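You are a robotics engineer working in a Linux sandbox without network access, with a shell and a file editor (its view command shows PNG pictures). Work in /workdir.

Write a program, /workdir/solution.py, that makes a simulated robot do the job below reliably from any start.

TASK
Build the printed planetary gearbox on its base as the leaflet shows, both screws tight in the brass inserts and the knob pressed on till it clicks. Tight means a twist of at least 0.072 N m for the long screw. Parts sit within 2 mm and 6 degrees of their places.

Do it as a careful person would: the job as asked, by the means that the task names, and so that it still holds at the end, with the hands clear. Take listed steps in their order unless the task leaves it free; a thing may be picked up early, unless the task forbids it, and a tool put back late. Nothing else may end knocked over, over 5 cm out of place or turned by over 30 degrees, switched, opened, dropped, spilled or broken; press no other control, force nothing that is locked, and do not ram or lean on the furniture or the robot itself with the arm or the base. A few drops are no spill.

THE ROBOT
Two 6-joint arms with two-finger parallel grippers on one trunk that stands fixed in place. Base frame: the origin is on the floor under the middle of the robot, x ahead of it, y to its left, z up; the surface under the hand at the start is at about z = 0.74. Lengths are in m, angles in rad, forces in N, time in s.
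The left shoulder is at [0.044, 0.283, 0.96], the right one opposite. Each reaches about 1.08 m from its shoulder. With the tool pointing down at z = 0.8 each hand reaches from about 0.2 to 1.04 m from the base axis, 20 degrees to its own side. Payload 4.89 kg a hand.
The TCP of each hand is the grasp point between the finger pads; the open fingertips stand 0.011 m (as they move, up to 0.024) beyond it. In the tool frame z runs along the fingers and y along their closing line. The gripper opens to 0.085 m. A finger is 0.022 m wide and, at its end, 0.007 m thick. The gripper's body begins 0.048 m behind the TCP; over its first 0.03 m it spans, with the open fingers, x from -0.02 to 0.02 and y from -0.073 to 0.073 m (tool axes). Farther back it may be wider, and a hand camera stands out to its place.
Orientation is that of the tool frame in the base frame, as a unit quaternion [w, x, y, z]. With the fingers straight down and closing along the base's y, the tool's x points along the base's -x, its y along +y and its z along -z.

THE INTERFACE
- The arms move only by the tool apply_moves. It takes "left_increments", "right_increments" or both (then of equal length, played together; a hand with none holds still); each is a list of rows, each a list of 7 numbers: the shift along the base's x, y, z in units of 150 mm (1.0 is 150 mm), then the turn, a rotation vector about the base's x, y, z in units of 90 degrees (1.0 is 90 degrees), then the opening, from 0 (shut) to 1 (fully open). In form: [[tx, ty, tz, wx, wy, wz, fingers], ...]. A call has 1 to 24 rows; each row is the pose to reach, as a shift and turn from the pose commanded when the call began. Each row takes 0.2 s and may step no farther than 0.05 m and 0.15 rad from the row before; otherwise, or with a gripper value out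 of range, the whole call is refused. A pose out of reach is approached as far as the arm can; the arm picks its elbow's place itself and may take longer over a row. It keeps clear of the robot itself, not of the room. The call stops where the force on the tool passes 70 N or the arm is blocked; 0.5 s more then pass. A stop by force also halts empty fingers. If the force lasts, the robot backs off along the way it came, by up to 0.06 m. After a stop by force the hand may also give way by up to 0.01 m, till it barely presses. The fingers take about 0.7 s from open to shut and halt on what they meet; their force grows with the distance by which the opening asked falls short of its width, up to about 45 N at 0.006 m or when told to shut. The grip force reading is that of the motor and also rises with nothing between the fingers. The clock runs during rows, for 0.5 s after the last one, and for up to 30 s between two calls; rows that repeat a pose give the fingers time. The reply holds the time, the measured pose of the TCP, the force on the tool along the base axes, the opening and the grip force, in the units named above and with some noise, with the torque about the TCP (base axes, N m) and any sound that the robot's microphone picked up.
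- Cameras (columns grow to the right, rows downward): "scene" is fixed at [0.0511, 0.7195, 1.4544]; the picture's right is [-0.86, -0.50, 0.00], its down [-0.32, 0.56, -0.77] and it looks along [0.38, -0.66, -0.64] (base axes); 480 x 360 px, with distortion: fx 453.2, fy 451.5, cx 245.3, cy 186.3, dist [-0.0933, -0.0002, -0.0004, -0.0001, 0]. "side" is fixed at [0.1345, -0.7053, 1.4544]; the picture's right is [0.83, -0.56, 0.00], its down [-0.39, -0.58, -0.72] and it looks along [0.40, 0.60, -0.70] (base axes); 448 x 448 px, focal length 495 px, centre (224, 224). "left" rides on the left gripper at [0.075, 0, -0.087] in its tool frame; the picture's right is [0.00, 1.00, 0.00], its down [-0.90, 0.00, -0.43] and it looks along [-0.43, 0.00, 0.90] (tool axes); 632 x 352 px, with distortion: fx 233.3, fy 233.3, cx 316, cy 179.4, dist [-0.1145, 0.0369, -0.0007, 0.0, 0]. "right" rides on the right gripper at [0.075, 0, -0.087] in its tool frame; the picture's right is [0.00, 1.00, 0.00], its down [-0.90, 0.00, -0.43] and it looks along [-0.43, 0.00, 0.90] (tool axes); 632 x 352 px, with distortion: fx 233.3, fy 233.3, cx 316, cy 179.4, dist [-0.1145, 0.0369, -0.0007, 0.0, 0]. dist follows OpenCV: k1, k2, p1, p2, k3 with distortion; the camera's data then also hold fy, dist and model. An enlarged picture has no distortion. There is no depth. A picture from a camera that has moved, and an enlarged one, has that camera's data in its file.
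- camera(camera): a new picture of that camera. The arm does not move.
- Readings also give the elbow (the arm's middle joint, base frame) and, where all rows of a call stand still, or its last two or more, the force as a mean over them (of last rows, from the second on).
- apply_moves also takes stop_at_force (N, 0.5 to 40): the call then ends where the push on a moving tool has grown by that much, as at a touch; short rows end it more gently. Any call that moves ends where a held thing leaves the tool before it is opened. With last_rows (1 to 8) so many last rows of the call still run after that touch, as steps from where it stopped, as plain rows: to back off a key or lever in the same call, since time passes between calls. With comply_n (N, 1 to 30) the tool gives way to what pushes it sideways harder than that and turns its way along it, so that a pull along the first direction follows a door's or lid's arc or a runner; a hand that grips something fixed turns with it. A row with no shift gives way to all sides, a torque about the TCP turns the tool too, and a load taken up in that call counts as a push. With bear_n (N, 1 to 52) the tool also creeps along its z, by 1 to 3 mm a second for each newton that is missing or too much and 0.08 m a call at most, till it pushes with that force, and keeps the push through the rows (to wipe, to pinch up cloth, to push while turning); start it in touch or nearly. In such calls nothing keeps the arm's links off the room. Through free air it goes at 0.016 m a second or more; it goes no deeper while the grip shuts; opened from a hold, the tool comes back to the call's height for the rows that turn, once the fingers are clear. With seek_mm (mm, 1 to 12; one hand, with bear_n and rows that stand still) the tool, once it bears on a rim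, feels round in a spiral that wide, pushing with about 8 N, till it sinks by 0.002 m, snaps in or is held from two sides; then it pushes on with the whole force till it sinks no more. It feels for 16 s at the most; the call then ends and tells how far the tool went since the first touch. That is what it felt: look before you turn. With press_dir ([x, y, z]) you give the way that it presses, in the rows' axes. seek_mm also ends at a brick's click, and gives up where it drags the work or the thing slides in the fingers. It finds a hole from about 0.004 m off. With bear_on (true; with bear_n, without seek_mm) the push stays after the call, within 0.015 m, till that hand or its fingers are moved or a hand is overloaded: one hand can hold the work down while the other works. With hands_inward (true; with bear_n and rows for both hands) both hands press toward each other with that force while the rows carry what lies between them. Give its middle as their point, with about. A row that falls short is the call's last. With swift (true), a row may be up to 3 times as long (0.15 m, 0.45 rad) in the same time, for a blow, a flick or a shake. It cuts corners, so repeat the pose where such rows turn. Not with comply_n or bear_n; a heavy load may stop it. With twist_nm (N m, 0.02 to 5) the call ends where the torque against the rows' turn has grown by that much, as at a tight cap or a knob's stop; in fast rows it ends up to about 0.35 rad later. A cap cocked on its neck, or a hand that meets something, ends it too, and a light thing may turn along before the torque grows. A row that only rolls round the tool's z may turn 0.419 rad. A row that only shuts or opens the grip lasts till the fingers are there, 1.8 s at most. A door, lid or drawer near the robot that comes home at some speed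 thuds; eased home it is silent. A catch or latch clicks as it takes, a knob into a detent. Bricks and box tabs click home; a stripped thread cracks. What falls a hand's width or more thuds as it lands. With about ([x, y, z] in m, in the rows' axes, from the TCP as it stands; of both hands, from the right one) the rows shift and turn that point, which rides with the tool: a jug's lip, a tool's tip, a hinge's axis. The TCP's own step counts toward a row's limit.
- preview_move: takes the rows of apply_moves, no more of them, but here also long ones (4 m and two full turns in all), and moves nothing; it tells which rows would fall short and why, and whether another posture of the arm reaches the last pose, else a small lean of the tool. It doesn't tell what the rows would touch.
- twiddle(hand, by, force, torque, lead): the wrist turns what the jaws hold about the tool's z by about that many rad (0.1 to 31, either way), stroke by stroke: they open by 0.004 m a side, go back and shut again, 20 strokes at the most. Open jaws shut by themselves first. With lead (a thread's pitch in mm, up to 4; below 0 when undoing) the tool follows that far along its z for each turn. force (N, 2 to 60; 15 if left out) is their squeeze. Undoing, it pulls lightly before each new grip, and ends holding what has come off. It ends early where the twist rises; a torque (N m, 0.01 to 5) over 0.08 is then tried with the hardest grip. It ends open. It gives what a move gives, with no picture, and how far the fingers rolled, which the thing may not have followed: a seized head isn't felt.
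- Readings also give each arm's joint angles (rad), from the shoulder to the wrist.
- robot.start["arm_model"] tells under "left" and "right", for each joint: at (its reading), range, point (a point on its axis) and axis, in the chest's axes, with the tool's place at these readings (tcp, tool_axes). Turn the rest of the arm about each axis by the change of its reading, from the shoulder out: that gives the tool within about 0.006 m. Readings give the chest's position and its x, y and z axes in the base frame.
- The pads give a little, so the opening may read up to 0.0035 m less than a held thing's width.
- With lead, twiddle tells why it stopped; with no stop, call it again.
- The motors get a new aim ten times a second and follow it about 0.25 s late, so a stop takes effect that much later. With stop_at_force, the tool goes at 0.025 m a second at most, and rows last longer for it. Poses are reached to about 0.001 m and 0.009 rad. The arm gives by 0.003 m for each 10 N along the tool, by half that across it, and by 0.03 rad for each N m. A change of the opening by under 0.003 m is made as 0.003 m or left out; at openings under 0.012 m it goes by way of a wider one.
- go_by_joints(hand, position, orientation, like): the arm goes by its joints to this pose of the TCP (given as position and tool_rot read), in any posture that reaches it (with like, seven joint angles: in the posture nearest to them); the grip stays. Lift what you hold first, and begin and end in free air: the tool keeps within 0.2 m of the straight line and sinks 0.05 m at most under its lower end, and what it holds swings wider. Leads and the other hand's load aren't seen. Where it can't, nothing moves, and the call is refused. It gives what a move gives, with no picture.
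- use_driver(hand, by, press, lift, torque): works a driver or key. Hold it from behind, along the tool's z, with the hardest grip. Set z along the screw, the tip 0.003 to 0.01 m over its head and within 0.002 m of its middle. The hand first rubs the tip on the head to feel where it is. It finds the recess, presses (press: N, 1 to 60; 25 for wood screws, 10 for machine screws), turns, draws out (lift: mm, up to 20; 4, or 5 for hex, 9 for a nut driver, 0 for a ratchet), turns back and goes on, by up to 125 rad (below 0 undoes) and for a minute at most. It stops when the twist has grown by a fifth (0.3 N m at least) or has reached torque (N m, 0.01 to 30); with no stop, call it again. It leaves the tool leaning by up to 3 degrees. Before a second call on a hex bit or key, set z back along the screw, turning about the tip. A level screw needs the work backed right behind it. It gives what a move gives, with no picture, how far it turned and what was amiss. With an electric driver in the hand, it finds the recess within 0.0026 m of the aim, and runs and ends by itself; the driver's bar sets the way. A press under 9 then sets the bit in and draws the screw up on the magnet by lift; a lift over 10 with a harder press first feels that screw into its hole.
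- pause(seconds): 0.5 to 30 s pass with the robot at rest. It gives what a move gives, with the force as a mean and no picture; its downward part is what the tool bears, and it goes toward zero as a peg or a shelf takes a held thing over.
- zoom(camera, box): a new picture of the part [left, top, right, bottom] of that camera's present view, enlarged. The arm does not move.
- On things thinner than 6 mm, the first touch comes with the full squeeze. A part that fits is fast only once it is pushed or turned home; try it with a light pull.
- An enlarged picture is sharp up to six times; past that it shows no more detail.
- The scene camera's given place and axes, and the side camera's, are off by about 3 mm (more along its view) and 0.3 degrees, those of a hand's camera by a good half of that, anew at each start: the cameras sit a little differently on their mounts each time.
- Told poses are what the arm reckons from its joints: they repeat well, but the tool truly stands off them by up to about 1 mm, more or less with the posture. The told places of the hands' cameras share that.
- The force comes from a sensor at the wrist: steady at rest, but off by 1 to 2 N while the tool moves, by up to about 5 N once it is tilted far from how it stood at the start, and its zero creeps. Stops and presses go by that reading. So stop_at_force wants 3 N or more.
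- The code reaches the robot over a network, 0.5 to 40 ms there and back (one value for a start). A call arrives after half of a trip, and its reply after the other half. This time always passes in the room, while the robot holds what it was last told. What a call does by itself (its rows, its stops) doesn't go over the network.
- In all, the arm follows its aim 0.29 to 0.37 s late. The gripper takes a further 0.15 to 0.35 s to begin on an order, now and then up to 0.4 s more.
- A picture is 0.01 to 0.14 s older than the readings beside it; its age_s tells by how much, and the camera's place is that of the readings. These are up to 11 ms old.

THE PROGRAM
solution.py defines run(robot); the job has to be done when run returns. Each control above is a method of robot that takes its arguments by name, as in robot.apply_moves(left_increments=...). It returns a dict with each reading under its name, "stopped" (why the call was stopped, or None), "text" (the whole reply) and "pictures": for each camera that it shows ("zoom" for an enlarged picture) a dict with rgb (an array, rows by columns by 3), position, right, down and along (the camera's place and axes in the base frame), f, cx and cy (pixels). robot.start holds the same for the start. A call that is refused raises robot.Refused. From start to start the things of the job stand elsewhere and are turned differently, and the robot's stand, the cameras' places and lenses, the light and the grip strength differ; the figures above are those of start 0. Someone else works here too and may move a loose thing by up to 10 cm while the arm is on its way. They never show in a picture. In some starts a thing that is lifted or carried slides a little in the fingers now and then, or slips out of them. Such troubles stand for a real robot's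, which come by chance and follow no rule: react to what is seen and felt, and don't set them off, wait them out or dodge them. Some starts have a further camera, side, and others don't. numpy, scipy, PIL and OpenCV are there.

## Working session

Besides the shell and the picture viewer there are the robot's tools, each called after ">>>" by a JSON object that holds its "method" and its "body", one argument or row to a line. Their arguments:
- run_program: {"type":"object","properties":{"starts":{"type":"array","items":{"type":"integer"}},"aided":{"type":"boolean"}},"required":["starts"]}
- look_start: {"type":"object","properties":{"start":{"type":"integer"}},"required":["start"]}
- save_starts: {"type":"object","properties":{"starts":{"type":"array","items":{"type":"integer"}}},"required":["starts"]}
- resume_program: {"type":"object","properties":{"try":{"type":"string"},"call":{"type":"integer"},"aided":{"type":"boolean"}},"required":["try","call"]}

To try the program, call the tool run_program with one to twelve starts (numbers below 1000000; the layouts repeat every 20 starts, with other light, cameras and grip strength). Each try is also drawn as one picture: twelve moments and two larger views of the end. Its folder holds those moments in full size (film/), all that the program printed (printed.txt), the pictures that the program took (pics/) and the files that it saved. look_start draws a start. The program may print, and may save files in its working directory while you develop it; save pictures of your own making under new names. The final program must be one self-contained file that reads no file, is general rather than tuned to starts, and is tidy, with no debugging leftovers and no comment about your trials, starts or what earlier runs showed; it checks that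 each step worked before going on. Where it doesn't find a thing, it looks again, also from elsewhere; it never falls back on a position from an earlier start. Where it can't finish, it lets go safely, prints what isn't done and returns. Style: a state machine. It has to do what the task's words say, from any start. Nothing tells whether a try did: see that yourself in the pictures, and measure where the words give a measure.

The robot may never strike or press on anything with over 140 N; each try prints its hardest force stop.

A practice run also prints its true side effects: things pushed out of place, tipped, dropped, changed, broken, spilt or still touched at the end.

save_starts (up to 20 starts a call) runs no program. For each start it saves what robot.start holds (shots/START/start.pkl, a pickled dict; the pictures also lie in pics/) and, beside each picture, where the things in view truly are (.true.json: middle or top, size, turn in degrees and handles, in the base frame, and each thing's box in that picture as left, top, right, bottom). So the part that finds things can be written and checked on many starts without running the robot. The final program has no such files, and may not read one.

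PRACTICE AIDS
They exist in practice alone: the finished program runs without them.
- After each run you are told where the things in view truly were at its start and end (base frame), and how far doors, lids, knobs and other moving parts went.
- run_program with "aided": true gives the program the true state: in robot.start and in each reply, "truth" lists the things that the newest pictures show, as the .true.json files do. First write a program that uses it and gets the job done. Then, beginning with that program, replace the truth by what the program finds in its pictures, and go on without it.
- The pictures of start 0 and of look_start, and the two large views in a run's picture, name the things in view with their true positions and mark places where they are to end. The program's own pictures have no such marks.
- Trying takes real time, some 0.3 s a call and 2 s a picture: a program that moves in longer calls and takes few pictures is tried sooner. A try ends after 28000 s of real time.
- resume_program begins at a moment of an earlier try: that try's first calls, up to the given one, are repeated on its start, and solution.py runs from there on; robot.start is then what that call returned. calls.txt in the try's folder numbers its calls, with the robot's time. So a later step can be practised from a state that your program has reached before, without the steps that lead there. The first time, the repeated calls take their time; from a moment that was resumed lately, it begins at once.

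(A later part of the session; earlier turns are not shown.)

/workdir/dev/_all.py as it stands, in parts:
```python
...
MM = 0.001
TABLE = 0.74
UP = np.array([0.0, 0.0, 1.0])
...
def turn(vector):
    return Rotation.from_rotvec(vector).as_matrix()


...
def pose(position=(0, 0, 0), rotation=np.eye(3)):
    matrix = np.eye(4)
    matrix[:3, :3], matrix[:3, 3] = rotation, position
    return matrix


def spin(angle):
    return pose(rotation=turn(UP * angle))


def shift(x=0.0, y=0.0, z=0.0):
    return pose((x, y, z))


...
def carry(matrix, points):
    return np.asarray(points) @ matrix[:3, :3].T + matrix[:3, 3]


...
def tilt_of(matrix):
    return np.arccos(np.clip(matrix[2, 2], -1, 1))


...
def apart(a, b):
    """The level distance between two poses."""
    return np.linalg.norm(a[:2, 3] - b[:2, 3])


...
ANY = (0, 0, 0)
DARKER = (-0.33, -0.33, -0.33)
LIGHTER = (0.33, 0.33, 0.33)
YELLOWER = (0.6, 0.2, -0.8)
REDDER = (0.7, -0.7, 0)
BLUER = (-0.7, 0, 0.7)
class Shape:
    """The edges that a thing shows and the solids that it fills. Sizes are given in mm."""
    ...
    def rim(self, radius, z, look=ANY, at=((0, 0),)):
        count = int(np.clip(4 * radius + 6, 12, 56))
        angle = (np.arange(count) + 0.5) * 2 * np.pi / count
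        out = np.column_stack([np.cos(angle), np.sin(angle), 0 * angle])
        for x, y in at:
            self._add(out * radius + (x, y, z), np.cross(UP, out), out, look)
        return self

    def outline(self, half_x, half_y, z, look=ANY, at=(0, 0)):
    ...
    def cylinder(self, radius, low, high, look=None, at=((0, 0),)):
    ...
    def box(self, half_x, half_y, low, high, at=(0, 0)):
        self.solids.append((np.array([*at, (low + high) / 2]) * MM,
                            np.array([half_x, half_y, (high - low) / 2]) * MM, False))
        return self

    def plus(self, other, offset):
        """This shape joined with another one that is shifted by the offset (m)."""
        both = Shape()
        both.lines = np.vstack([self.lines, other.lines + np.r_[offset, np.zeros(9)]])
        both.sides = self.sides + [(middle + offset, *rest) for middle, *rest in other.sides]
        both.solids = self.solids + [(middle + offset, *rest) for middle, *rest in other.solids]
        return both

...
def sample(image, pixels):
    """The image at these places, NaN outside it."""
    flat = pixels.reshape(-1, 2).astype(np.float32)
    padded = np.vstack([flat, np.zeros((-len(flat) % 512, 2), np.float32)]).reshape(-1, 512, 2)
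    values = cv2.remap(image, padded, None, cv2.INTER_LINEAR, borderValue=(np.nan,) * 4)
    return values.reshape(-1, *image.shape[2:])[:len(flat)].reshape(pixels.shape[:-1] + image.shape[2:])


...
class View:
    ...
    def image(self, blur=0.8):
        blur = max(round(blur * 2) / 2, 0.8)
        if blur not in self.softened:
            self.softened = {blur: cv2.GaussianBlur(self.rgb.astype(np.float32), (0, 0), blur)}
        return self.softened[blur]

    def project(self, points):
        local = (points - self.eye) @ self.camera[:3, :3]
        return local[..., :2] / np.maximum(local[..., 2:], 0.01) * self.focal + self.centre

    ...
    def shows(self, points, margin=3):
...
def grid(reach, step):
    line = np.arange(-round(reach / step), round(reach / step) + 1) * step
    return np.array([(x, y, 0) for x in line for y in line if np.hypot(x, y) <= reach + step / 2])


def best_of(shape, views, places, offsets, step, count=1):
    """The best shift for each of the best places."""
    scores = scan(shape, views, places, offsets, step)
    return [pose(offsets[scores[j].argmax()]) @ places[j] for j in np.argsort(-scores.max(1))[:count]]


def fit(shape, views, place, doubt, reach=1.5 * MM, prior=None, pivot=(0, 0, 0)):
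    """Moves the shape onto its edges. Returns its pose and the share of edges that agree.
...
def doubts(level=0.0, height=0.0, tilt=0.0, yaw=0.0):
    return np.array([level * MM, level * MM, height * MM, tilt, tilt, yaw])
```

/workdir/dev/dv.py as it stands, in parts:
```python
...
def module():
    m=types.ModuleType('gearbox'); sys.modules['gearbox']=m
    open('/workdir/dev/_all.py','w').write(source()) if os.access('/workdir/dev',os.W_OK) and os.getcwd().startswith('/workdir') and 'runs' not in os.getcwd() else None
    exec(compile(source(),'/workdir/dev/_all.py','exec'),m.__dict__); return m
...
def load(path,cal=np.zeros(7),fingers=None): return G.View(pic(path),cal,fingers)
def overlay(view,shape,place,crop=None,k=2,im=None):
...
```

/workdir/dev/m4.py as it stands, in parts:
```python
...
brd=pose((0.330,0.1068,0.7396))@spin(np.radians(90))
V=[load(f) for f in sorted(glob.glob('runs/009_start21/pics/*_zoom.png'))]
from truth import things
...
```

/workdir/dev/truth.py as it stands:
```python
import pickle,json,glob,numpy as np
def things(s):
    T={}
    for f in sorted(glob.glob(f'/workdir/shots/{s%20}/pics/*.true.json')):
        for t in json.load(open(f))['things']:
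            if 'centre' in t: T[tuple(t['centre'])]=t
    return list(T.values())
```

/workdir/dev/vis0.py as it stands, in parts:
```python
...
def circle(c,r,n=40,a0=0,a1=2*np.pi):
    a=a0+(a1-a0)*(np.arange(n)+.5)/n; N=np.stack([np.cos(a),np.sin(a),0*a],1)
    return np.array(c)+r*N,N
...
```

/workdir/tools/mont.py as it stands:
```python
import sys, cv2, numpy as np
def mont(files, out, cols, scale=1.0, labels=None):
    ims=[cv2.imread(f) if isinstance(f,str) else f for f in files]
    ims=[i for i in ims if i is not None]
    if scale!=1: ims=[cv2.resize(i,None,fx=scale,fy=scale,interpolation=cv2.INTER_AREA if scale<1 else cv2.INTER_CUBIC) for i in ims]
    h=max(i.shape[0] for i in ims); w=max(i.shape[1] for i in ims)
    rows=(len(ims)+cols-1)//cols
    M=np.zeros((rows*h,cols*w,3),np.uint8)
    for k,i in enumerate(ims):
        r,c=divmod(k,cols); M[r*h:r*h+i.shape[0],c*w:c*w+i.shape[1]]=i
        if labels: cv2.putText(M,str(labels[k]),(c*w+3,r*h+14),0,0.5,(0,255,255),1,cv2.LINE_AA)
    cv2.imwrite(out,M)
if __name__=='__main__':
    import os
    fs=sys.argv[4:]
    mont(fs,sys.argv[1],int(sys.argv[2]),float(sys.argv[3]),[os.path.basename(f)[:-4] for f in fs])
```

View /workdir/v/o.png

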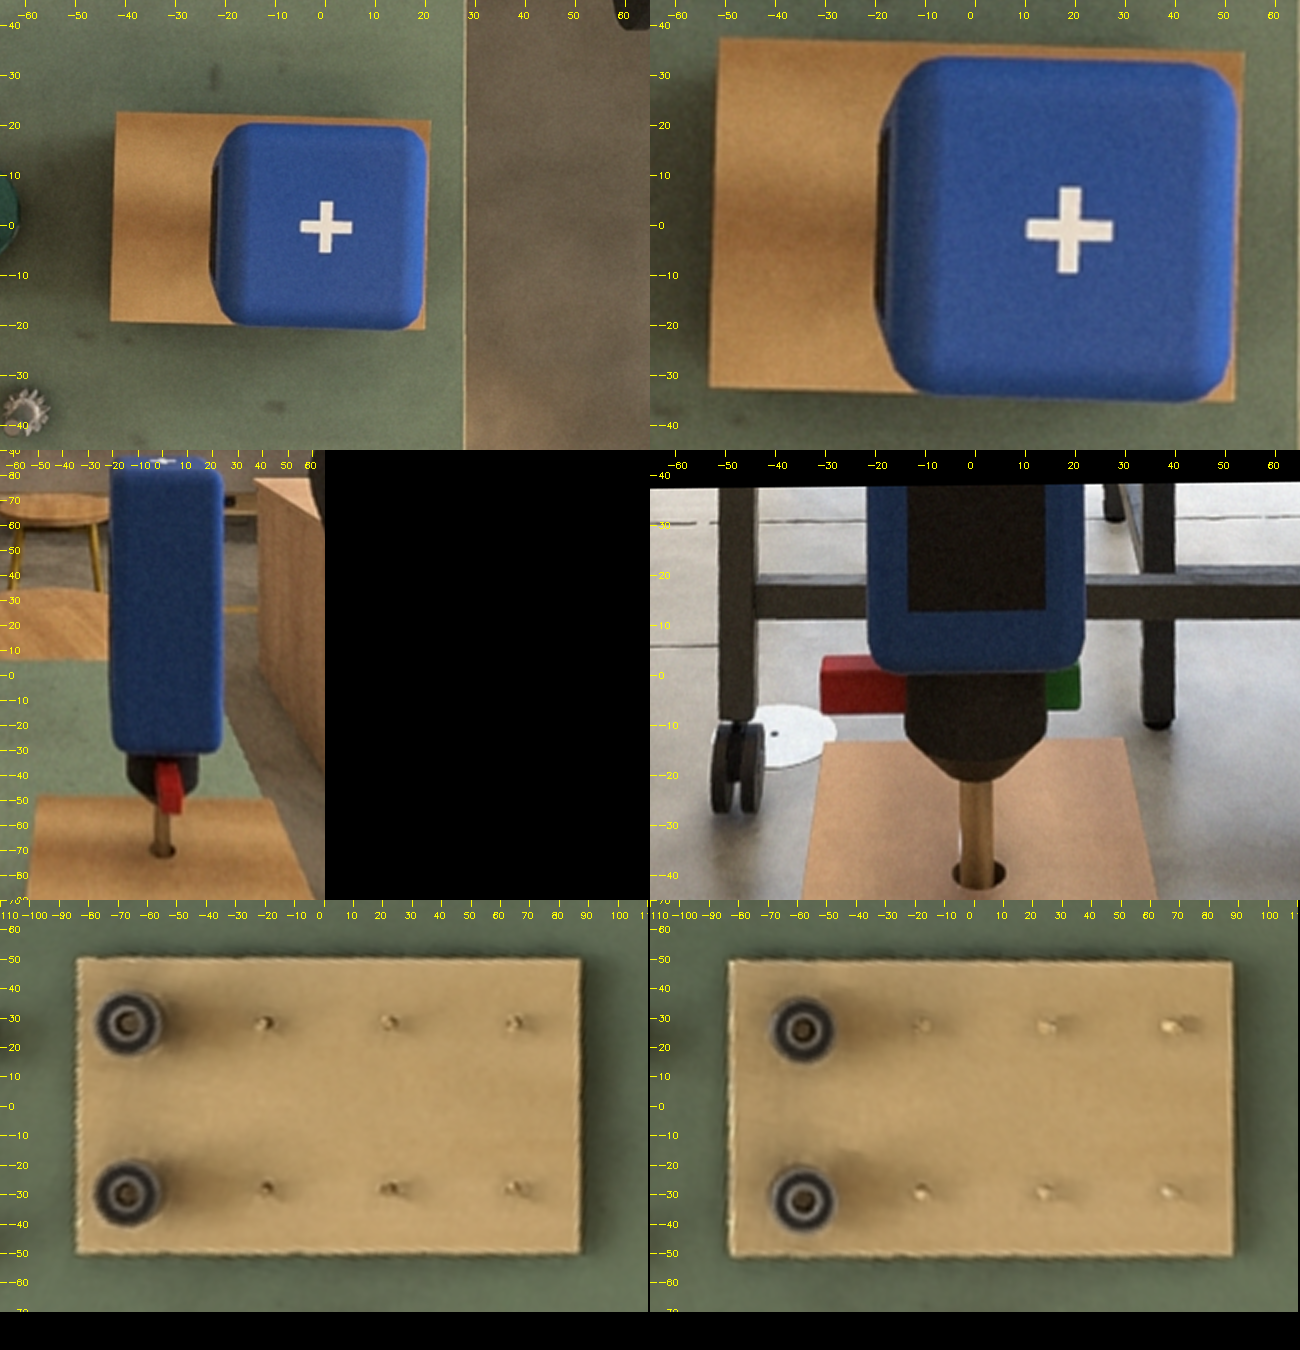

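```bash
cd /workdir && cat > src/c_kinds.py <<'EOF'
# ---------------------------------------------------------------- the things of the kit

PINS = [(15 * np.cos(a), 15 * np.sin(a)) for a in np.arange(3) * 2 * np.pi / 3]
INSERTS = [(-22.5, 22.5), (22.5, -22.5)]
DOWEL_HOLES = [(22.5, 22.5), (-22.5, -22.5)]
CORNERS = INSERTS + DOWEL_HOLES
RACK_SLOTS = [-52.5, -17.5, 17.5, 52.5]
BOARD_PEGS = [(x, y) for x in (-20, 22, 64) for y in (-28, 28)]


class Kind:
    """A sort of thing. Its frame has the origin at its lower end and z up, as it is built in.

    mark: height (mm) and rings (colour, inner and outer radius, weight) by which it is spotted
    middle: height (mm) of the section that is gripped; tips: where the fingertips reach to
    period: the turn after which it looks the same, 0 if it is round
    rests: tilt (degrees) and height of the middle (mm) of the ways it can lie
    """

    def __init__(self, name, shape, mark=None, period=0.0, width=0.0, middle=0.0, tips=0.0,
                 rests=(), sure=0.5):
        self.name, self.shape, self.mark, self.period, self.sure = name, shape, mark, period, sure
        self.width, self.tips, self.middle = width * MM, tips * MM, UP * middle * MM
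        self.rests = rests or [(0, middle)]
        self.height = max(centre[2] + half[2] for centre, half, _ in shape.solids)


def carrier(stem, low):
    shape = Shape().cylinder(stem, 0, low).cylinder(20, low + 0.65, low + 7.35, ANY)
    shape.rim(20, low + 7.35).rim(20, low + 0.65).cylinder(2.45, low + 8, low + 17.7, ANY, PINS)
    return shape.rim(1.55, low + 19, ANY, PINS).rim(2.45, low + 17.7, ANY, PINS)


def square(high):
    shape = Shape().box(29.05, 29.05, 0, high).outline(29.05, 29.05, high).outline(29.05, 29.05, 0)
    return shape.rim(2.72, high, DARKER, CORNERS)


PLATE = (Shape().box(60, 45, 0, 10).box(29, 29, 10, 30).outline(59.5, 44.5, 9.5)
         .rim(3.2, 10, DARKER, [(x, y) for x in (-50, 50) for y in (-35, 35)]))
BASE = Kind("base", PLATE.plus(Shape().outline(29.05, 29.05, 30).rim(11.12, 30, DARKER)
                               .rim(4.5, 30, YELLOWER, INSERTS).rim(2.26, 30, DARKER, INSERTS)
                               .rim(2.6, 30, DARKER, DOWEL_HOLES), np.zeros(3)),
            (30, [("grey", 12, 26, 1), ("table", 30, 42, -1)]), np.pi)
BEARING = Kind("bearing", Shape().cylinder(11, 0, 7, ANY).rim(3.97, 7).rim(5.97, 7, LIGHTER)
               .rim(9.38, 7, DARKER).rim(11, 7).rim(11, 0),
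               (20, [("dim", 6.5, 9, 1), ("dim", 12, 16, -1)]),
               width=22, middle=5, tips=3.2, rests=[(0, 18), (0, 5), (0, 12)])
OUTPUT_CARRIER = Kind("output carrier", carrier(3.95, 16), (22, [("red", 0, 14, 1)]), 2 * np.pi / 3,
                      width=40, middle=20, tips=15.5, rests=[(0, 20), (45, 17)], sure=0.4)
MIDDLE_CARRIER = Kind("middle carrier", carrier(8.6, 13), (20, [("teal", 0, 14, 1)]), 2 * np.pi / 3,
                      width=40, middle=17, tips=14.5, rests=[(0, 17), (49, 17.5)], sure=0.4)
PLANET = Kind("planet", Shape().cylinder(6, 0, 12).cylinder(8.6, 1, 10).rim(2.59, 12, DARKER)
              .rim(6.03, 12, LIGHTER),
              (13, [("yellow", 3, 7, 1), ("yellow", 12, 16, -1)]),
              width=17, middle=7, tips=3, rests=[(0, 7), (0, 13), (28, 10)])
RING = Kind("ring", square(24).rim(23.9, 24, DARKER),
            (24, [("orange", 25, 29, 1), ("orange", 38, 44, -1)]), np.pi / 2,
            width=58, middle=15, tips=8)
SUN = Kind("sun gear", Shape().cylinder(8.6, 0, 10).cylinder(3.95, 13, 40.7, ANY).rim(2.8, 42)
           .rim(3.95, 40.7).rim(5.9, 11.6),
           (11, [("pale", 0, 7, 1), ("table", 13, 18, 0.7), ("all", 13, 18, -0.7)]),
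           width=8, middle=30, tips=20, sure=0.35)
COVER = Kind("cover", square(8).rim(11.16, 8, DARKER).rim(4.4, 4),
             (18, [("grey", 12, 26, 1), ("table", 38, 44, 0.3), ("all", 38, 44, -0.3)]), np.pi / 2,
             width=58, middle=4, tips=0.8, rests=[(0, 14), (0, 4)])
KNOB = Kind("knob", Shape().cylinder(9, 0, 11).cylinder(17, 11.1, 21.05, DARKER).rim(17, 21.05, DARKER)
            .rim(17, 11.1, DARKER),
            (20, [("black", 0, 14, 1), ("black", 21, 26, -1)]), width=34, middle=16, tips=10.5, sure=0.35)
DOWEL = Kind("dowel", Shape().cylinder(2.5, 3, 75, ANY).rim(1.4, 78).rim(2.5, 75).rim(1.4, 0),
             width=5, middle=65, tips=52, sure=0.3)
SCREW = Kind("screw", Shape().cylinder(2.5, 1, 61, ANY).cylinder(4.5, 61, 64, ANY).rim(4.5, 64)
             .rim(4.5, 61).rim(3.6, 65).rim(1.7, 0),
             width=9, middle=62.5, tips=58, sure=0.3)
RACK = Kind("rack", Shape().box(67.5, 12, 0, 36).outline(67.5, 12.1, 36, LIGHTER)
            .box(27, 22, 0, 22, (-40.4, -50)).outline(27, 22, 22, LIGHTER, (-40.4, -50))
            .rim(4, 22, DARKER, [(-40.4, -50)]).box(50, 23, 0, 12, (38, -50))
            .rim(9.05, 12, DARKER, [(12.5, -50), (62.5, -50)]).box(79, 45, 0, 6, (9, -30)),
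            (22, [("dim", 0, 3, 1), ("wood", 7, 18, 1), ("all", 7, 18, -1)], (-40.4, -50)), 2 * np.pi)
BOARD = Kind("board", Shape().box(85, 50, 0, 6).outline(85, 50, 6, REDDER)
             .cylinder(2.5, 6, 14, at=BOARD_PEGS).cylinder(8, 6, 13, at=[(-62, -28), (-62, 28)])
             .cylinder(3.5, 13, 18, at=[(-62, -28), (-62, 28)]), period=2 * np.pi, sure=0.3)
BLOCK = Kind("block", Shape().box(52.5, 35, 0, 70).outline(52.5, 35, 70, REDDER).rim(5, 70, DARKER),
             period=np.pi, sure=0.3)
DRIVER = Kind("driver", Shape().box(21, 21, 112, 222).box(16, 16, 222, 226).cylinder(14, 90, 112)
              .cylinder(3.2, 40, 90, ANY).outline(20.5, 20.5, 222, BLUER)
              .outline(5.1, 1.15, 226, LIGHTER).outline(1.15, 5.1, 226, LIGHTER),
              (226, [("blue", 7, 18, 1), ("blue", 0, 2, -0.5)]), np.pi / 2,
              width=42, middle=200, tips=180, sure=0.3)


EOF
cat > src/e_survey.py <<'EOF'
# ---------------------------------------------------------------- finding things on the table

# Ranges of brightness, red against green and blue against green, as logarithms against the table's.
COLOURS = {
    "all": ((-9, 9), (-9, 9), (-9, 9)),
    "table": ((-1.2, 0.7), (-0.10, 0.09), (-0.12, 0.09)),
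    "yellow": ((-0.8, 1), (0.1, 0.5), (-2, -0.42)),
    "wood": ((-0.3, 1.2), (0.15, 0.6), (-0.6, -0.05)),
    "orange": ((-1, 1), (0.5, 1.2), (-1.2, -0.2)),
    "red": ((-1.5, 1), (0.5, 2), (-0.18, 0.35)),
    "teal": ((-1.2, 1), (-1.2, -0.17), (0, 0.35)),
    "blue": ((-1.2, 1), (-1.2, -0.05), (0.45, 2)),
    "grey": ((-0.7, 0.35), (0.03, 0.28), (0.09, 0.35)),
    "pale": ((-0.4, 1.5), (0.06, 0.3), (0, 0.3)),
    "dim": ((-4, -0.2), (-9, 9), (-9, 9)),
    "black": ((-4, -0.6), (-0.15, 0.45), (-0.05, 0.5)),
}
AREA = np.array([[0.10, -0.70], [0.90, 0.65]])


def area_points(cell, height):
    x, y = np.meshgrid(*(np.arange(low, high, cell) for low, high in AREA.T), indexing="ij")
    return np.dstack([x, y, np.full_like(x, height)])


def ring_kernel(inner, outer, cell):
    line = np.arange(-int(outer / cell), int(outer / cell) + 1) * cell
    radius = np.hypot(*np.meshgrid(line, line))
    kernel = ((radius >= inner) & (radius <= outer)).astype(np.float32)
    return kernel / kernel.sum()


def rest_poses(kind, point, step=np.radians(10)):
    """The poses in which a thing may lie with its middle over a point."""
    poses = []
    for tilt, height in kind.rests:
        headings = np.arange(0, 2 * np.pi, 2 * step) if tilt else [0]
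        spins = np.arange(0, kind.period - 1e-6, step * (2 if tilt else 1)) if kind.period else [0]
        poses += [shift(point[0], point[1], TABLE + height * MM) @ spin(heading)
                  @ pose(rotation=turn([0, np.radians(tilt), 0])) @ spin(angle) @ pose(-kind.middle)
                  for heading in headings for angle in spins]
    return poses


class Survey:
    """A set of pictures of the table from above."""

    CELL = 1.5 * MM

    def __init__(self, views):
        self.views = views
        bare = area_points(0.01, TABLE)[15:45, 40:100]
        pixels = np.vstack([sample(view.image(), view.project(bare)).reshape(-1, 3) for view in views])
        table = np.nanmedian(pixels, axis=0)
        self.tones = []
        for view in views:
            red, green, blue = np.log((view.image() + 4) / (table + 4)).transpose(2, 0, 1)
            self.tones.append(np.dstack([(red + green + blue) / 3, red - green, blue - green]))

    def colour(self, index, name, pixels):
        low, high = np.array(COLOURS[name]).T
        mask = ((self.tones[index] > low) & (self.tones[index] < high)).all(-1)
        return sample(mask.astype(np.float32), pixels)

    def nearest(self, point, count=3):
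        views = [view for view in self.views if view.shows(point[None], 12)[0]]
        return sorted(views, key=lambda view: np.linalg.norm(view.eye - point))[:count]

    def spots(self, kind, count):
        """The places that look most like the kind's mark."""
        height, rings = kind.mark[:2]
        points = area_points(self.CELL, TABLE + height * MM)
        marks = []
        for index, view in enumerate(self.views):
            pixels, mark = view.project(points), 0
            for name, inner, outer, weight in rings:
                seen = self.colour(index, name, pixels)
                kernel = ring_kernel(inner * MM, outer * MM, self.CELL)
                mark = mark + weight * cv2.filter2D(np.nan_to_num(seen), -1, kernel)
            marks.append(np.where(np.isnan(seen), 0, mark))
        mark = np.sort(marks, axis=0)[-2:].mean(0)
        spots = []
        while len(spots) < count and mark.max() > 0.15:
            row, column = np.unravel_index(mark.argmax(), mark.shape)
            spots.append(points[row, column])
            cv2.circle(mark, (int(column), int(row)), int(max(12, rings[0][2]) * MM / self.CELL), 0, -1)
        return spots

    def measure(self, kind, poses, reach=4.5 * MM):
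        """The pose near one of these that suits the pictures best, and the share of edges that agree."""
        views = self.nearest(carry(poses[0], UP * kind.height))
        if not views:
            return poses[0], 0.0
        results = []
        for start in best_of(kind.shape, views, poses, grid(reach, 1.5 * MM), 1.5 * MM, 4):
            doubt = doubts(5, 2, 0.2 if tilt_of(start) > 0.1 else 0, 0.2 if kind.period else 0)
            results.append(fit(kind.shape, views, start, doubt, 2.5 * MM, pivot=kind.middle))
        return max(results, key=lambda result: result[1] - 0.08 * (tilt_of(result[0]) > 0.1))

    def find(self, kind, count):
        """The likeliest poses of things of a kind, the best first, each with its share."""
        offset = shift(*(-MM * np.array(kind.mark[2]))) if len(kind.mark) > 2 else np.eye(4)
        step = np.radians(4 if kind in (RACK, BASE) else 10)
        found = [self.measure(kind, [place @ offset for place in rest_poses(kind, spot, step)])
                 for spot in self.spots(kind, count + 4)]
        kept = []
        for place, share in sorted(found, key=lambda result: -result[1]):
            if all(apart(place, other) > 12 * MM for other, _ in kept):
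                kept.append((place, share))
        return kept


EOF
cat > dev/t_survey.py <<'EOF'
import sys,time; sys.path.insert(0,'/workdir/dev')
from dv import *
from gearbox import *
from truth import things
KK={'base':(BASE,1,'base'),'bearing':(BEARING,2,'bearing'),'oc':(OUTPUT_CARRIER,1,'output'),'mc':(MIDDLE_CARRIER,1,'middle'),'planet':(PLANET,6,'planet'),'ring':(RING,2,'ring'),'sun':(SUN,1,'sun'),'cover':(COVER,1,'cover'),'knob':(KNOB,1,'knob'),'rack':(RACK,1,'rack'),'driver':(DRIVER,1,'driver')}
names=sys.argv[2].split(',') if len(sys.argv)>2 else list(KK)
dirs=sorted(glob.glob(sys.argv[1]))
SS=[(d,Survey([load(f) for f in sorted(glob.glob(d+'/pics/*_zoom.png'))[:8]])) for d in dirs]
ims=[];lab=[]
for n in names:
    K,cnt,tn=KK[n]; out=[]; t0=time.time()
    for d,S in SS:
        s=int(d.split('start')[-1])
        F=S.find(K,cnt); T=np.array([t['centre'] for t in things(s) if tn in t['name']]).reshape(-1,3)
        o=[]
        for p,q in F[:cnt]:
            c=carry(p,UP*K.height/2); e=np.linalg.norm(T[:,:2]-c[:2],axis=1).min()*1e3 if len(T) else -1
            o.append('%2.0f'%(q*100)+('' if e<5 else '!%.0f'%e)+('t%.0f'%np.degrees(tilt_of(p)) if tilt_of(p)>0.05 else ''))
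        out.append('%d:'%s+' '.join(o)+'/%2.0f'%(F[cnt][1]*100 if len(F)>cnt else 0))
        if F:
            p=F[min(cnt,len(F))-1][0]; ims.append(overlay(S.nearest(carry(p,UP*K.height))[0],K.shape,p,crop=140,k=3))
        else: ims.append(np.zeros((140,140,3),np.uint8))
        lab.append(s)
    print(n,'%.1fs'%((time.time()-t0)/len(SS)),' | '.join(out))
mont(ims,'v/o.png',min(len(SS),10),labels=lab)
EOF
time python3 dev/t_survey.py 'runs/009_*'
```

```text
base 3.4s 21:90/20 | 22:62/12 | 23:81/17 | 25:78/10 | 29:81/19 | 30:84/20 | 32:20!9/17 | 35:88/21 | 36:96/19 | 38:88/11
bearing 1.1s 21:54 50/20 | 22:45 40/35 | 23:45 41/38 | 25:54 51/37 | 29:52 50/41 | 30:49 46/36 | 32:41 38/35 | 35:52 48/42 | 36:56!5 48!5/46 | 38:55 52/43
oc 4.6s 21:60t45/31 | 22:50/28 | 23:69/26 | 25:55/29 | 29:73/34 | 30:70/25 | 32:61/27 | 35:69/29 | 36:69/36 | 38:67/29
mc 4.6s 21:56/26 | 22:51/30 | 23:41t49/25 | 25:58/32 | 29:61/33 | 30:60/27 | 32:53/23 | 35:58/25 | 36:45/23 | 38:55/30
planet 1.5s 21:95t19 87 86t23 85t17 84t20 81t21/38 | 22:72 64 64 61 59 51!6t30/22 | 23:75t19 65t26 64 64 63 58/15 | 25:86 83 83 80 78 76/31 | 29:98 83 72 71 71 59/19 | 30:79 78t25 75t16 72 68 65t21/ 7 | 32:65 62 60t21 57 56t24 46t21/14 | 35:88 86 83 81 76 70/ 0 | 36:93!5 93t18 90t15 89t18 88t12 87!5/ 0 | 38:88 85 81 78 77 73t26/ 0
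ring 1.6s 21:81 81/19 | 22:54 53/15 | 23:67 66/20 | 25:85 72/16 | 29:74 62/17 | 30:71 68/24 | 32:51 51/18 | 35:77 65/16 | 36:87!5 84/20 | 38:86 78/18
sun 0.9s 21:46/26 | 22:41/26 | 23:36/15 | 25:31/25 | 29:46/23 | 30:44/23 | 32:41/18 | 35:33!5/33 | 36:53/24 | 38:33/23
cover 1.9s 21:76/38 | 22:64/30 | 23:73/21 | 25:56/33 | 29:76/31 | 30:74/27 | 32:67/30 | 35:73/23 | 36:86/20 | 38:80/37
knob 0.9s 21:83/26 | 22:57/20 | 23:74/23 | 25:59/20 | 29:62/24 | 30:75/21 | 32:70/20 | 35:57/24 | 36:77/25 | 38:74/23
rack 2.8s 21:89/44 | 22:83/24 | 23:17/17 | 25:58/18 | 29:90/40 | 30:84/30 | 32:38/28 | 35:76/26 | 36:94/33 | 38:85/34
driver 1.0s 21:65/18 | 22:48/22 | 23:67/14 | 25:43/13 | 29:58/15 | 30:61/12 | 32:31/19 | 35:86/18 | 36:75/13 | 38:39/16
real	4m6.188s
user	4m5.850s
sys	0m4.497s
```

View /workdir/v/o.png

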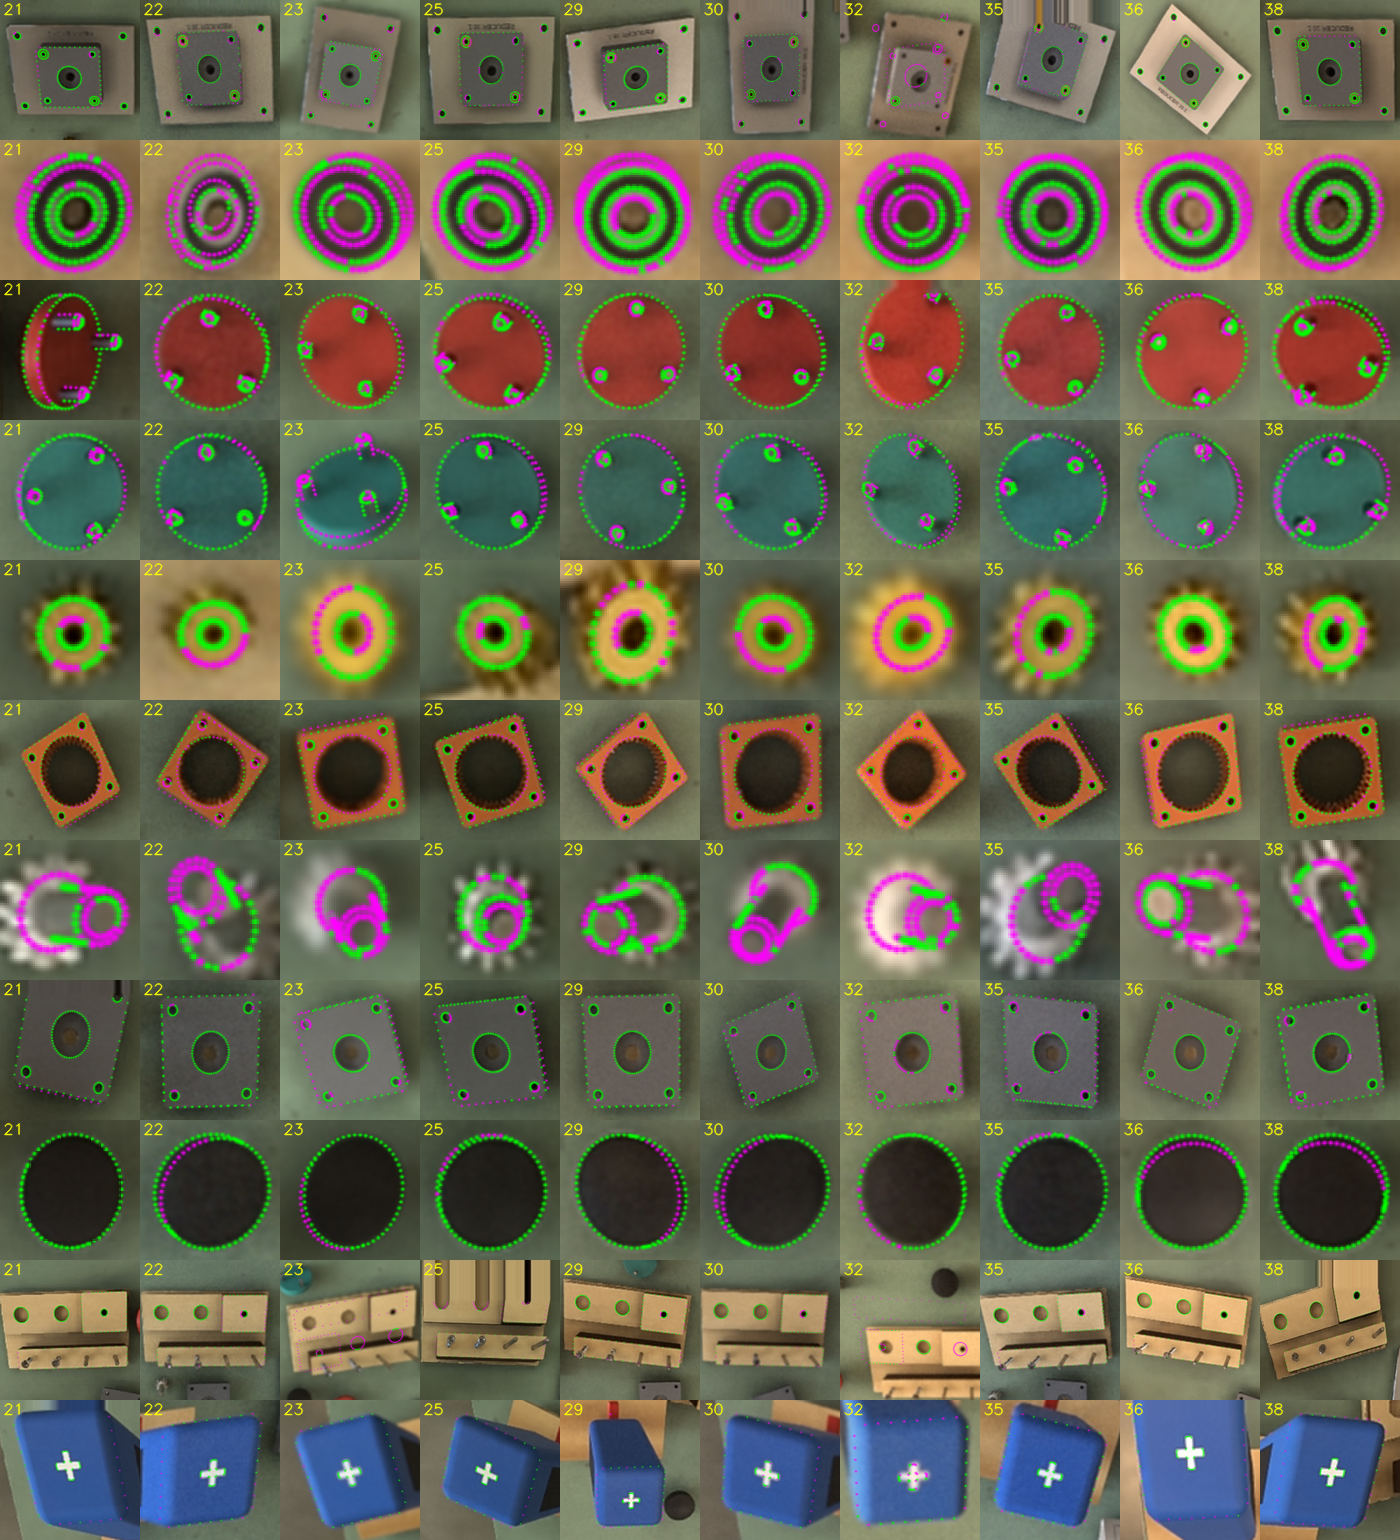

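```bash
cd /workdir && python3 - <<'EOF'
import re
s=open('src/e_survey.py').read()
s=s.replace('''    "all": ((-9, 9), (-9, 9), (-9, 9)),
''','').replace('''    "dim": ((-4, -0.2), (-9, 9), (-9, 9)),
''','').replace('''    "grey": ((-0.7, 0.35), (0.03, 0.28), (0.09, 0.35)),''','''    "grey": ((-0.7, 0.6), (0.03, 0.33), (0.06, 0.35)),''')
a=s.index('        self.tones = []'); b=s.index('    def nearest')
s=s[:a]+'''        self.colours = []
        for view in views:
            red, green, blue = np.log((view.image() + 4) / (table + 4)).transpose(2, 0, 1)
            tones = np.dstack([(red + green + blue) / 3, red - green, blue - green])
            masks = {name: cv2.inRange(tones, *np.array(ranges, float).T) > 0
                     for name, ranges in COLOURS.items()}
            self.colours.append(dict(masks, light=tones[..., 0].copy(), all=np.ones(red.shape, bool)))

    def colour(self, index, name, pixels):
        return sample(self.colours[index][name].astype(np.float32), pixels)

'''+s[b:]
a=s.index('def rest_poses'); b=s.index('class Survey')
s=s[:a]+'''def rest_poses(kind, rest, point):
    """The poses in which a thing may lie, in one of its ways, with its middle over a point."""
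    tilt, height = rest
    step = np.radians(20 if tilt else 4 if kind.period > 3 else 9)
    headings = np.arange(0, 2 * np.pi, step) if tilt else [0]
    spins = np.arange(0, kind.period - 1e-6, step) if kind.period else [0]
    return [shift(point[0], point[1], TABLE + height * MM) @ spin(heading)
            @ pose(rotation=turn([0, np.radians(tilt), 0])) @ spin(angle) @ pose(-kind.middle)
            for heading in headings for angle in spins]


'''+s[b:]
a=s.index('        spots = []\n'); 
s=s[:a]+'''        spots, least = [], max(0.12, 0.4 * mark.max())
        while len(spots) < count and mark.max() > least:
            row, column = np.unravel_index(mark.argmax(), mark.shape)
            spots.append((points[row, column], mark.max()))
            cv2.circle(mark, (int(column), int(row)), int(max(12 * MM, kind.width / 2) / self.CELL), 0, -1)
        return spots

    def measure(self, kind, poses, reach=4.5 * MM):
        """The pose near one of these that suits the pictures best, and the share of edges that agree."""
        views = self.nearest(carry(poses[0], UP * kind.height))
        if not views:
            return poses[0], 0.0
        doubt = doubts(5, 2, 0.2 if tilt_of(poses[0]) > 0.1 else 0, 0.2 if kind.period else 0)
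        starts = best_of(kind.shape, views, poses, grid(reach, 1.5 * MM), 1.5 * MM, 2)
        return max((fit(kind.shape, views, start, doubt, 2.5 * MM, pivot=kind.middle) for start in starts),
                   key=lambda result: result[1])

    def find(self, kind, count):
        """The likeliest poses of things of a kind, the best first, each with its merit."""
        offset = shift(*(-MM * np.array(kind.mark[2]))) if len(kind.mark) > 2 else np.eye(4)
        found = []
        for spot, mark in self.spots(kind, count + 3):
            best, merit = None, -1.0
            for rest in kind.rests:
                if rest[0] and (merit > 0.45 or not kind.period):
                    continue
                place, share = self.measure(kind, [p @ offset for p in rest_poses(kind, rest, spot)])
                if share > merit:
                    best, merit = place, share
            found.append((best, merit + 0.4 * min(mark, 1)))
        kept = []
        for place, merit in sorted(found, key=lambda result: -result[1]):
            if all(apart(place, other) > 12 * MM for other, _ in kept):
                kept.append((place, merit))
        return kept


'''
open('src/e_survey.py','w').write(s)
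s=open('src/c_kinds.py').read()
s=s.replace('''(30, [("grey", 12, 26, 1), ("table", 30, 42, -1)])''','''(30, [("grey", 13, 26, 0.6), ("table", 30, 42, -1), ("light", 13, 20, 0.6), ("light", 0, 9, -0.6)])''')
s=s.replace('''(20, [("dim", 6.5, 9, 1), ("dim", 12, 16, -1)])''','''(20, [("light", 6.5, 9, -1), ("light", 12, 16, 0.3), ("light", 0, 5.5, 0.7)])''')
s=s.replace('''(22, [("dim", 0, 3, 1), ("wood", 7, 18, 1), ("all", 7, 18, -1)], (-40.4, -50))''','''(22, [("light", 0, 3, -0.6), ("light", 6, 10, 0.6), ("wood", 7, 18, 0.6), ("all", 7, 18, -0.6)],
             (-40.4, -50))''')
open('src/c_kinds.py','w').write(s)
EOF
time python3 dev/t_survey.py 'runs/009_*'
```

```text
base 2.1s 21:130/50 | 22:101/51 | 23:113/54 | 25:118/41 | 29:118/40 | 30:121/49 | 32:113/45 | 35:127/53 | 36:132/44 | 38:128/31
bearing 1.2s 21:40!357 32!308/32 | 22:33!205 32!326/30 | 23:30!189 30!302/28 | 25:68 38!239/34 | 29:35!388 34!268/29 | 30:34!266 30!443/29 | 32:33!253 31!383/28 | 35:36!280 35!92/31 | 36:37!326 36!633/34 | 38:70 66/37
oc 2.9s 21:98t45/44 | 22:89/48 | 23:108/53 | 25:94/47 | 29:113/42 | 30:110/50 | 32:103/47 | 35:108/53 | 36:108/49 | 38:106/53
mc 3.0s 21:97/55 | 22:90/52 | 23:81t49/44 | 25:97/49 | 29:100/56 | 30:99/54 | 32:91/54 | 35:98/59 | 36:86/60 | 38:96/57
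planet 1.3s 21:129 129 124 121 121 120/57 | 22:107 101 99 98 96 89/36 | 23:103 101 100 99 96 91/29 | 25:120 119 118 117 113 111/ 0 | 29:129 112 110 107 101 98/37 | 30:125 114 112 106 104 101/26 | 32:104 102 96 95 92 82/ 0 | 35:122 119 118 112 112 105/ 0 | 36:133!5 132 132!5 129!6 127 122!5/18 | 38:124 119 118 115 110 109/ 0
ring 0.8s 21:119 119/ 0 | 22:91 88/ 0 | 23:102 101/ 0 | 25:121 110/ 0 | 29:112 101/31 | 30:110 103/ 0 | 32:90 89/ 0 | 35:114 101/ 0 | 36:125!5 123/ 0 | 38:122 114/ 0
sun 0.7s 21:85/58 | 22:78/44 | 23:72/44 | 25:64/52 | 29:80/43 | 30:83/52 | 32:75/47 | 35:71!5/63 | 36:92/52 | 38:66/50
cover 1.8s 21:117/55 | 22:104/49 | 23:113/49 | 25:95/46 | 29:116/56 | 30:114/54 | 32:107/50 | 35:112/48 | 36:126/51 | 38:120/70
knob 0.8s 21:123/55 | 22:97/49 | 23:112/52 | 25:98/47 | 29:101/52 | 30:115/50 | 32:110/47 | 35:97/53 | 36:117/54 | 38:113/52
rack 1.9s 21:128/29 | 22:113/42 | 23:100/32 | 25:84/38 | 29:125/34 | 30:110/44 | 32:84/51 | 35:107/43 | 36:129/52 | 38:125/ 0
driver 0.7s 21:105/29 | 22:87/33 | 23:105/31 | 25:80/27 | 29:97/30 | 30:100/27 | 32:70/35 | 35:101/26 | 36:94/26 | 38:75/31
real	2m53.073s
user	2m53.607s
sys	0m4.425s
```

```bash
cd /workdir && python3 - <<'EOF'
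s=open('src/e_survey.py').read()
s=s.replace('''    "black":''','''    "dim": ((-4, -0.15), (-0.1, 0.45), (-0.15, 0.5)),
    "black":''')
open('src/e_survey.py','w').write(s)
s=open('src/c_kinds.py').read()
s=s.replace('''[("light", 6.5, 9, -1), ("light", 12, 16, 0.3), ("light", 0, 5.5, 0.7)]''','''[("dim", 6.5, 9, 1), ("dim", 12, 16, -1), ("dim", 3.5, 5.5, -0.3)]''')
open('src/c_kinds.py','w').write(s)
EOF
time python3 dev/t_survey.py 'runs/009_*' bearing; python3 - <<'EOF'
import pickle
d=pickle.load(open('/workdir/shots/0/start.pkl','rb'))
print(d['arm_model']['left']); print({k:v for k,v in d['pictures']['left'].items() if k!='rgb'})
import numpy as np
from scipy.spatial.transform import Rotation as R
for s in range(0,20,3):
    d=pickle.load(open(f'/workdir/shots/{s}/start.pkl','rb')); p=d['pictures']['right']; q=d['right_tool_rot']; M=R.from_quat([*q[1:],q[0]]).as_matrix()
    print(s,(M.T@(np.array(p['position'])-d['right_position'])).round(4),(M.T@p['along']).round(3),p['f'],p['cx'],p['cy'],p.get('dist'),p['rgb'].shape,d['right_position'],d['left_position'],q)
EOF
```

```text
bearing 1.8s 21:87 78/37 | 22:71 68/41 | 23:71 67/65 | 25:89 78/63 | 29:80 77/63 | 30:75 75/59 | 32:70 65/61 | 35:78 72/62 | 36:85!5 79!5/72 | 38:86 85/66
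{'at': [0.11624, 0.10629, 0.0, 1.70501, 1.81322, 1.5708, 0.11572], 'range': [[-2.96706, 2.96706], [-1.65806, 1.95477], [0.0, 0.0], [0.03491, 2.86234], [-1.15192, 4.76475], [-2.96706, 2.96706], [-3.05433, 3.05433]], 'point': [[0.06, 0.42, 0.0], [0.044, 0.2829, 0.0], [0.044, 0.2829, 0.0], [0.104, 0.4078, 0.4226], [0.4821, 0.3637, 0.3292], [0.4674, 0.2375, 0.3292], [0.5669, 0.2259, 0.2294]], 'axis': [[0.0, 0.0, -1.0], [0.116, 0.9933, 0.0], [0.0, 0.0, 0.0], [0.116, 0.9933, 0.0], [-0.116, -0.9933, 0.0], [0.9933, -0.116, 0.0017], [-0.0017, 0.0002, 1.0]], 'slides': [False, False, False, False, False, False, False], 'tcp': [0.5672, 0.2259, 0.0873], 'tool_axes': [[-1.0, 0.0005, -0.0017], [0.0005, 1.0, -0.0002], [0.0017, -0.0002, -1.0]]}
{'position': array([0.4918, 0.2254, 1.1343]), 'right': array([ 7.e-04,  1.e+00, -5.e-04]), 'down': array([ 9.019e-01, -4.000e-04,  4.320e-01]), 'along': array([ 4.320e-01, -7.000e-04, -9.019e-01]), 'f': 233.3, 'cx': 316.0, 'cy': 179.4, 'fy': 233.3, 'dist': array([-0.1145,  0.0369, -0.0007,  0.    ,  0.    ]), 'model': 'radial', 'age_s': 0.026}
0 [ 0.0756  0.0001 -0.0867] [-0.43  -0.001  0.903] 233.3 316.0 179.4 [-0.1145  0.0369 -0.0007  0.      0.    ] (352, 632, 3) [0.7044, -0.3314, 1.0265] [0.5673, 0.2255, 1.0473] [0.0, 0.0, 1.0, 0.0]
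3 [ 0.0753 -0.0002 -0.0866] [-0.432  0.     0.902] 233.3 316.0 179.4 [-0.1145  0.0369 -0.0007  0.      0.    ] (352, 632, 3) [0.652, -0.1455, 0.9984] [0.69, 0.3524, 1.0175] [0.0, 0.0, 1.0, 0.0]
6 [ 0.075   0.0001 -0.0866] [-0.432 -0.001  0.902] 233.3 316.0 179.4 [-0.1145  0.0369 -0.0007  0.      0.    ] (352, 632, 3) [0.3845, -0.4932, 1.0009] [0.56, -0.0153, 0.9868] [0.0, 0.0, 1.0, -0.001]
9 [ 0.0749  0.0006 -0.0865] [-0.431 -0.001  0.902] 233.3 316.0 179.4 [-0.1145  0.0369 -0.0007  0.      0.    ] (352, 632, 3) [0.6049, -0.468, 1.0609] [0.558, 0.0488, 1.0233] [0.001, 0.0, 1.0, 0.0]
12 [ 0.0749  0.0006 -0.087 ] [-0.431 -0.001  0.902] 233.3 316.0 179.4 [-0.1145  0.0369 -0.0007  0.      0.    ] (352, 632, 3) [0.4965, -0.4751, 1.0006] [0.6405, 0.0893, 0.9821] [0.0, 0.0, 1.0, 0.0]
15 [ 0.0753  0.0002 -0.0869] [-0.429  0.001  0.903] 233.3 316.0 179.4 [-0.1145  0.0369 -0.0007  0.      0.    ] (352, 632, 3) [0.4636, -0.6162, 0.9998] [0.5593, -0.0348, 1.0811] [0.001, 0.001, 1.0, -0.001]
18 [ 0.0744  0.0002 -0.0869] [-0.431 -0.002  0.903] 233.3 316.0 179.4 [-0.1145  0.0369 -0.0007  0.      0.    ] (352, 632, 3) [0.572, -0.308, 1.0378] [0.6391, 0.2133, 0.9818] [-0.001, 0.0, 1.0, 0.0]
real	0m21.080s
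user	0m20.529s
sys	0m1.227s
```

```bash
cd /workdir && python3 - <<'EOF'
import sys; sys.path.insert(0,'dev')
from dv import *
log=pickle.load(open('runs/006_start0/calib.pkl','rb'))
print([type(x) for x in log[0]], log[0][:4])
from scipy.spatial.transform import Rotation as R
for l in log[::2]:
    p=l[4]
    try:
        q=l[3]; pos=l[2]
        M=R.from_quat([*q[1:],q[0]]).as_matrix()
        print(l[0],np.round(pos,3),(M.T@(np.array(p['position'])-pos)).round(4),(M.T@p['along']).round(3),(M.T@p['right']).round(3))
    except Exception as e: print(e); break
print({k:v for k,v in log[0][4].items() if k!='rgb'})
EOF
head -20 runs/009_start21/calls.txt | cut -c1-200
```

```text
[<class 'str'>, <class 'numpy.ndarray'>, <class 'numpy.ndarray'>, <class 'dict'>, <class 'dict'>] ('right', array([ 0.385 , -0.002 ,  0.8636]), array([[-1.,  0.,  0.],
       [ 0.,  1.,  0.],
       [ 0.,  0., -1.]]), {'stopped': None, 'text': 't: 11.0\nleft_position: [0.4, 0.6508, 1.1001]\nleft_tool_rot: [0.001, 0.001, 1.0, 0.001]\nleft_force: [0.3, 0.3, -0.3]\nleft_mean force: [0.3, 0.2, -0.12]\nleft_torque: [-0.02, 0.04, -0.01]\nleft_width: 0.0852\nleft_finger_force: 0.1\nleft_joint angles: [-0.929, -0.244, 0.0, 1.894, 1.649, 1.571, -0.93]\nleft_elbow: [0.0039, 0.333, 1.3718]\nright_position: [0.3849, -0.0011, 0.8638]\nright_tool_rot: [0.0, 0.0, 1.0, 0.0]\nright_force: [1.1, -0.7, 0.3]\nright_mean force: [0.81, -0.61, 0.31]\nright_torque: [0.11, 0.15, 0.01]\nright_width: 0.0852\nright_finger_force: 0.2\nright_joint angles: [0.654, 0.288, 0.0, 2.012, 2.302, 1.571, 0.656]\nright_elbow: [0.1522, -0.3411, 1.3669]\nchest position: [0.0, 0.0001, 0.9601]\nchest axes: [[1.0, 0.0, 0.0], [0.0, 1.0, 0.0], [0.0, 0.0, 1.0]]', 't': 11.0, 'left_position': [0.4, 0.6508, 1.1001], 'left_tool_rot': [0.001, 0.001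, 1.0, 0.001], 'left_force': [0.3, 0.3, -0.3], 'left_mean force': [0.3, 0.2, -0.12], 'left_torque': [-0.02, 0.04, -0.01], 'left_width': 0.0852, 'left_finger_force': 0.1, 'left_joint angles': [-0.929, -0.244, 0.0, 1.894, 1.649, 1.571, -0.93], 'left_elbow': [0.0039, 0.333, 1.3718], 'right_position': [0.3849, -0.0011, 0.8638], 'right_tool_rot': [0.0, 0.0, 1.0, 0.0], 'right_force': [1.1, -0.7, 0.3], 'right_mean force': [0.81, -0.61, 0.31], 'right_torque': [0.11, 0.15, 0.01], 'right_width': 0.0852, 'right_finger_force': 0.2, 'right_joint angles': [0.654, 0.288, 0.0, 2.012, 2.302, 1.571, 0.656], 'right_elbow': [0.1522, -0.3411, 1.3669], 'chest position': [0.0, 0.0001, 0.9601], 'chest axes': [[1.0, 0.0, 0.0], [0.0, 1.0, 0.0], [0.0, 0.0, 1.0]], 'pictures': {}})
slice(1, None, None)
{'position': array([ 0.3095, -0.0011,  0.9504]), 'right': array([ 0.0006,  1.    , -0.0005]), 'down': array([ 0.9026, -0.0003,  0.4304]), 'along': array([ 0.4304, -0.0007, -0.9026]), 'f': 796.5, 'cx': 315.9, 'cy': 175.3, 'age_s': 0.032}
1 1.3 s apply_moves
2 4.9 s apply_moves
3 5.7 s apply_moves
4 7.0 s apply_moves
5 7.0 s zoom
6 8.8 s apply_moves
7 8.9 s zoom
8 10.7 s apply_moves
9 10.8 s zoom
10 12.7 s apply_moves
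11 12.7 s zoom
12 14.6 s apply_moves
13 14.7 s zoom
14 17.4 s apply_moves
15 17.4 s zoom
16 19.2 s apply_moves
17 19.2 s zoom
18 21.1 s apply_moves
19 21.1 s zoom
```

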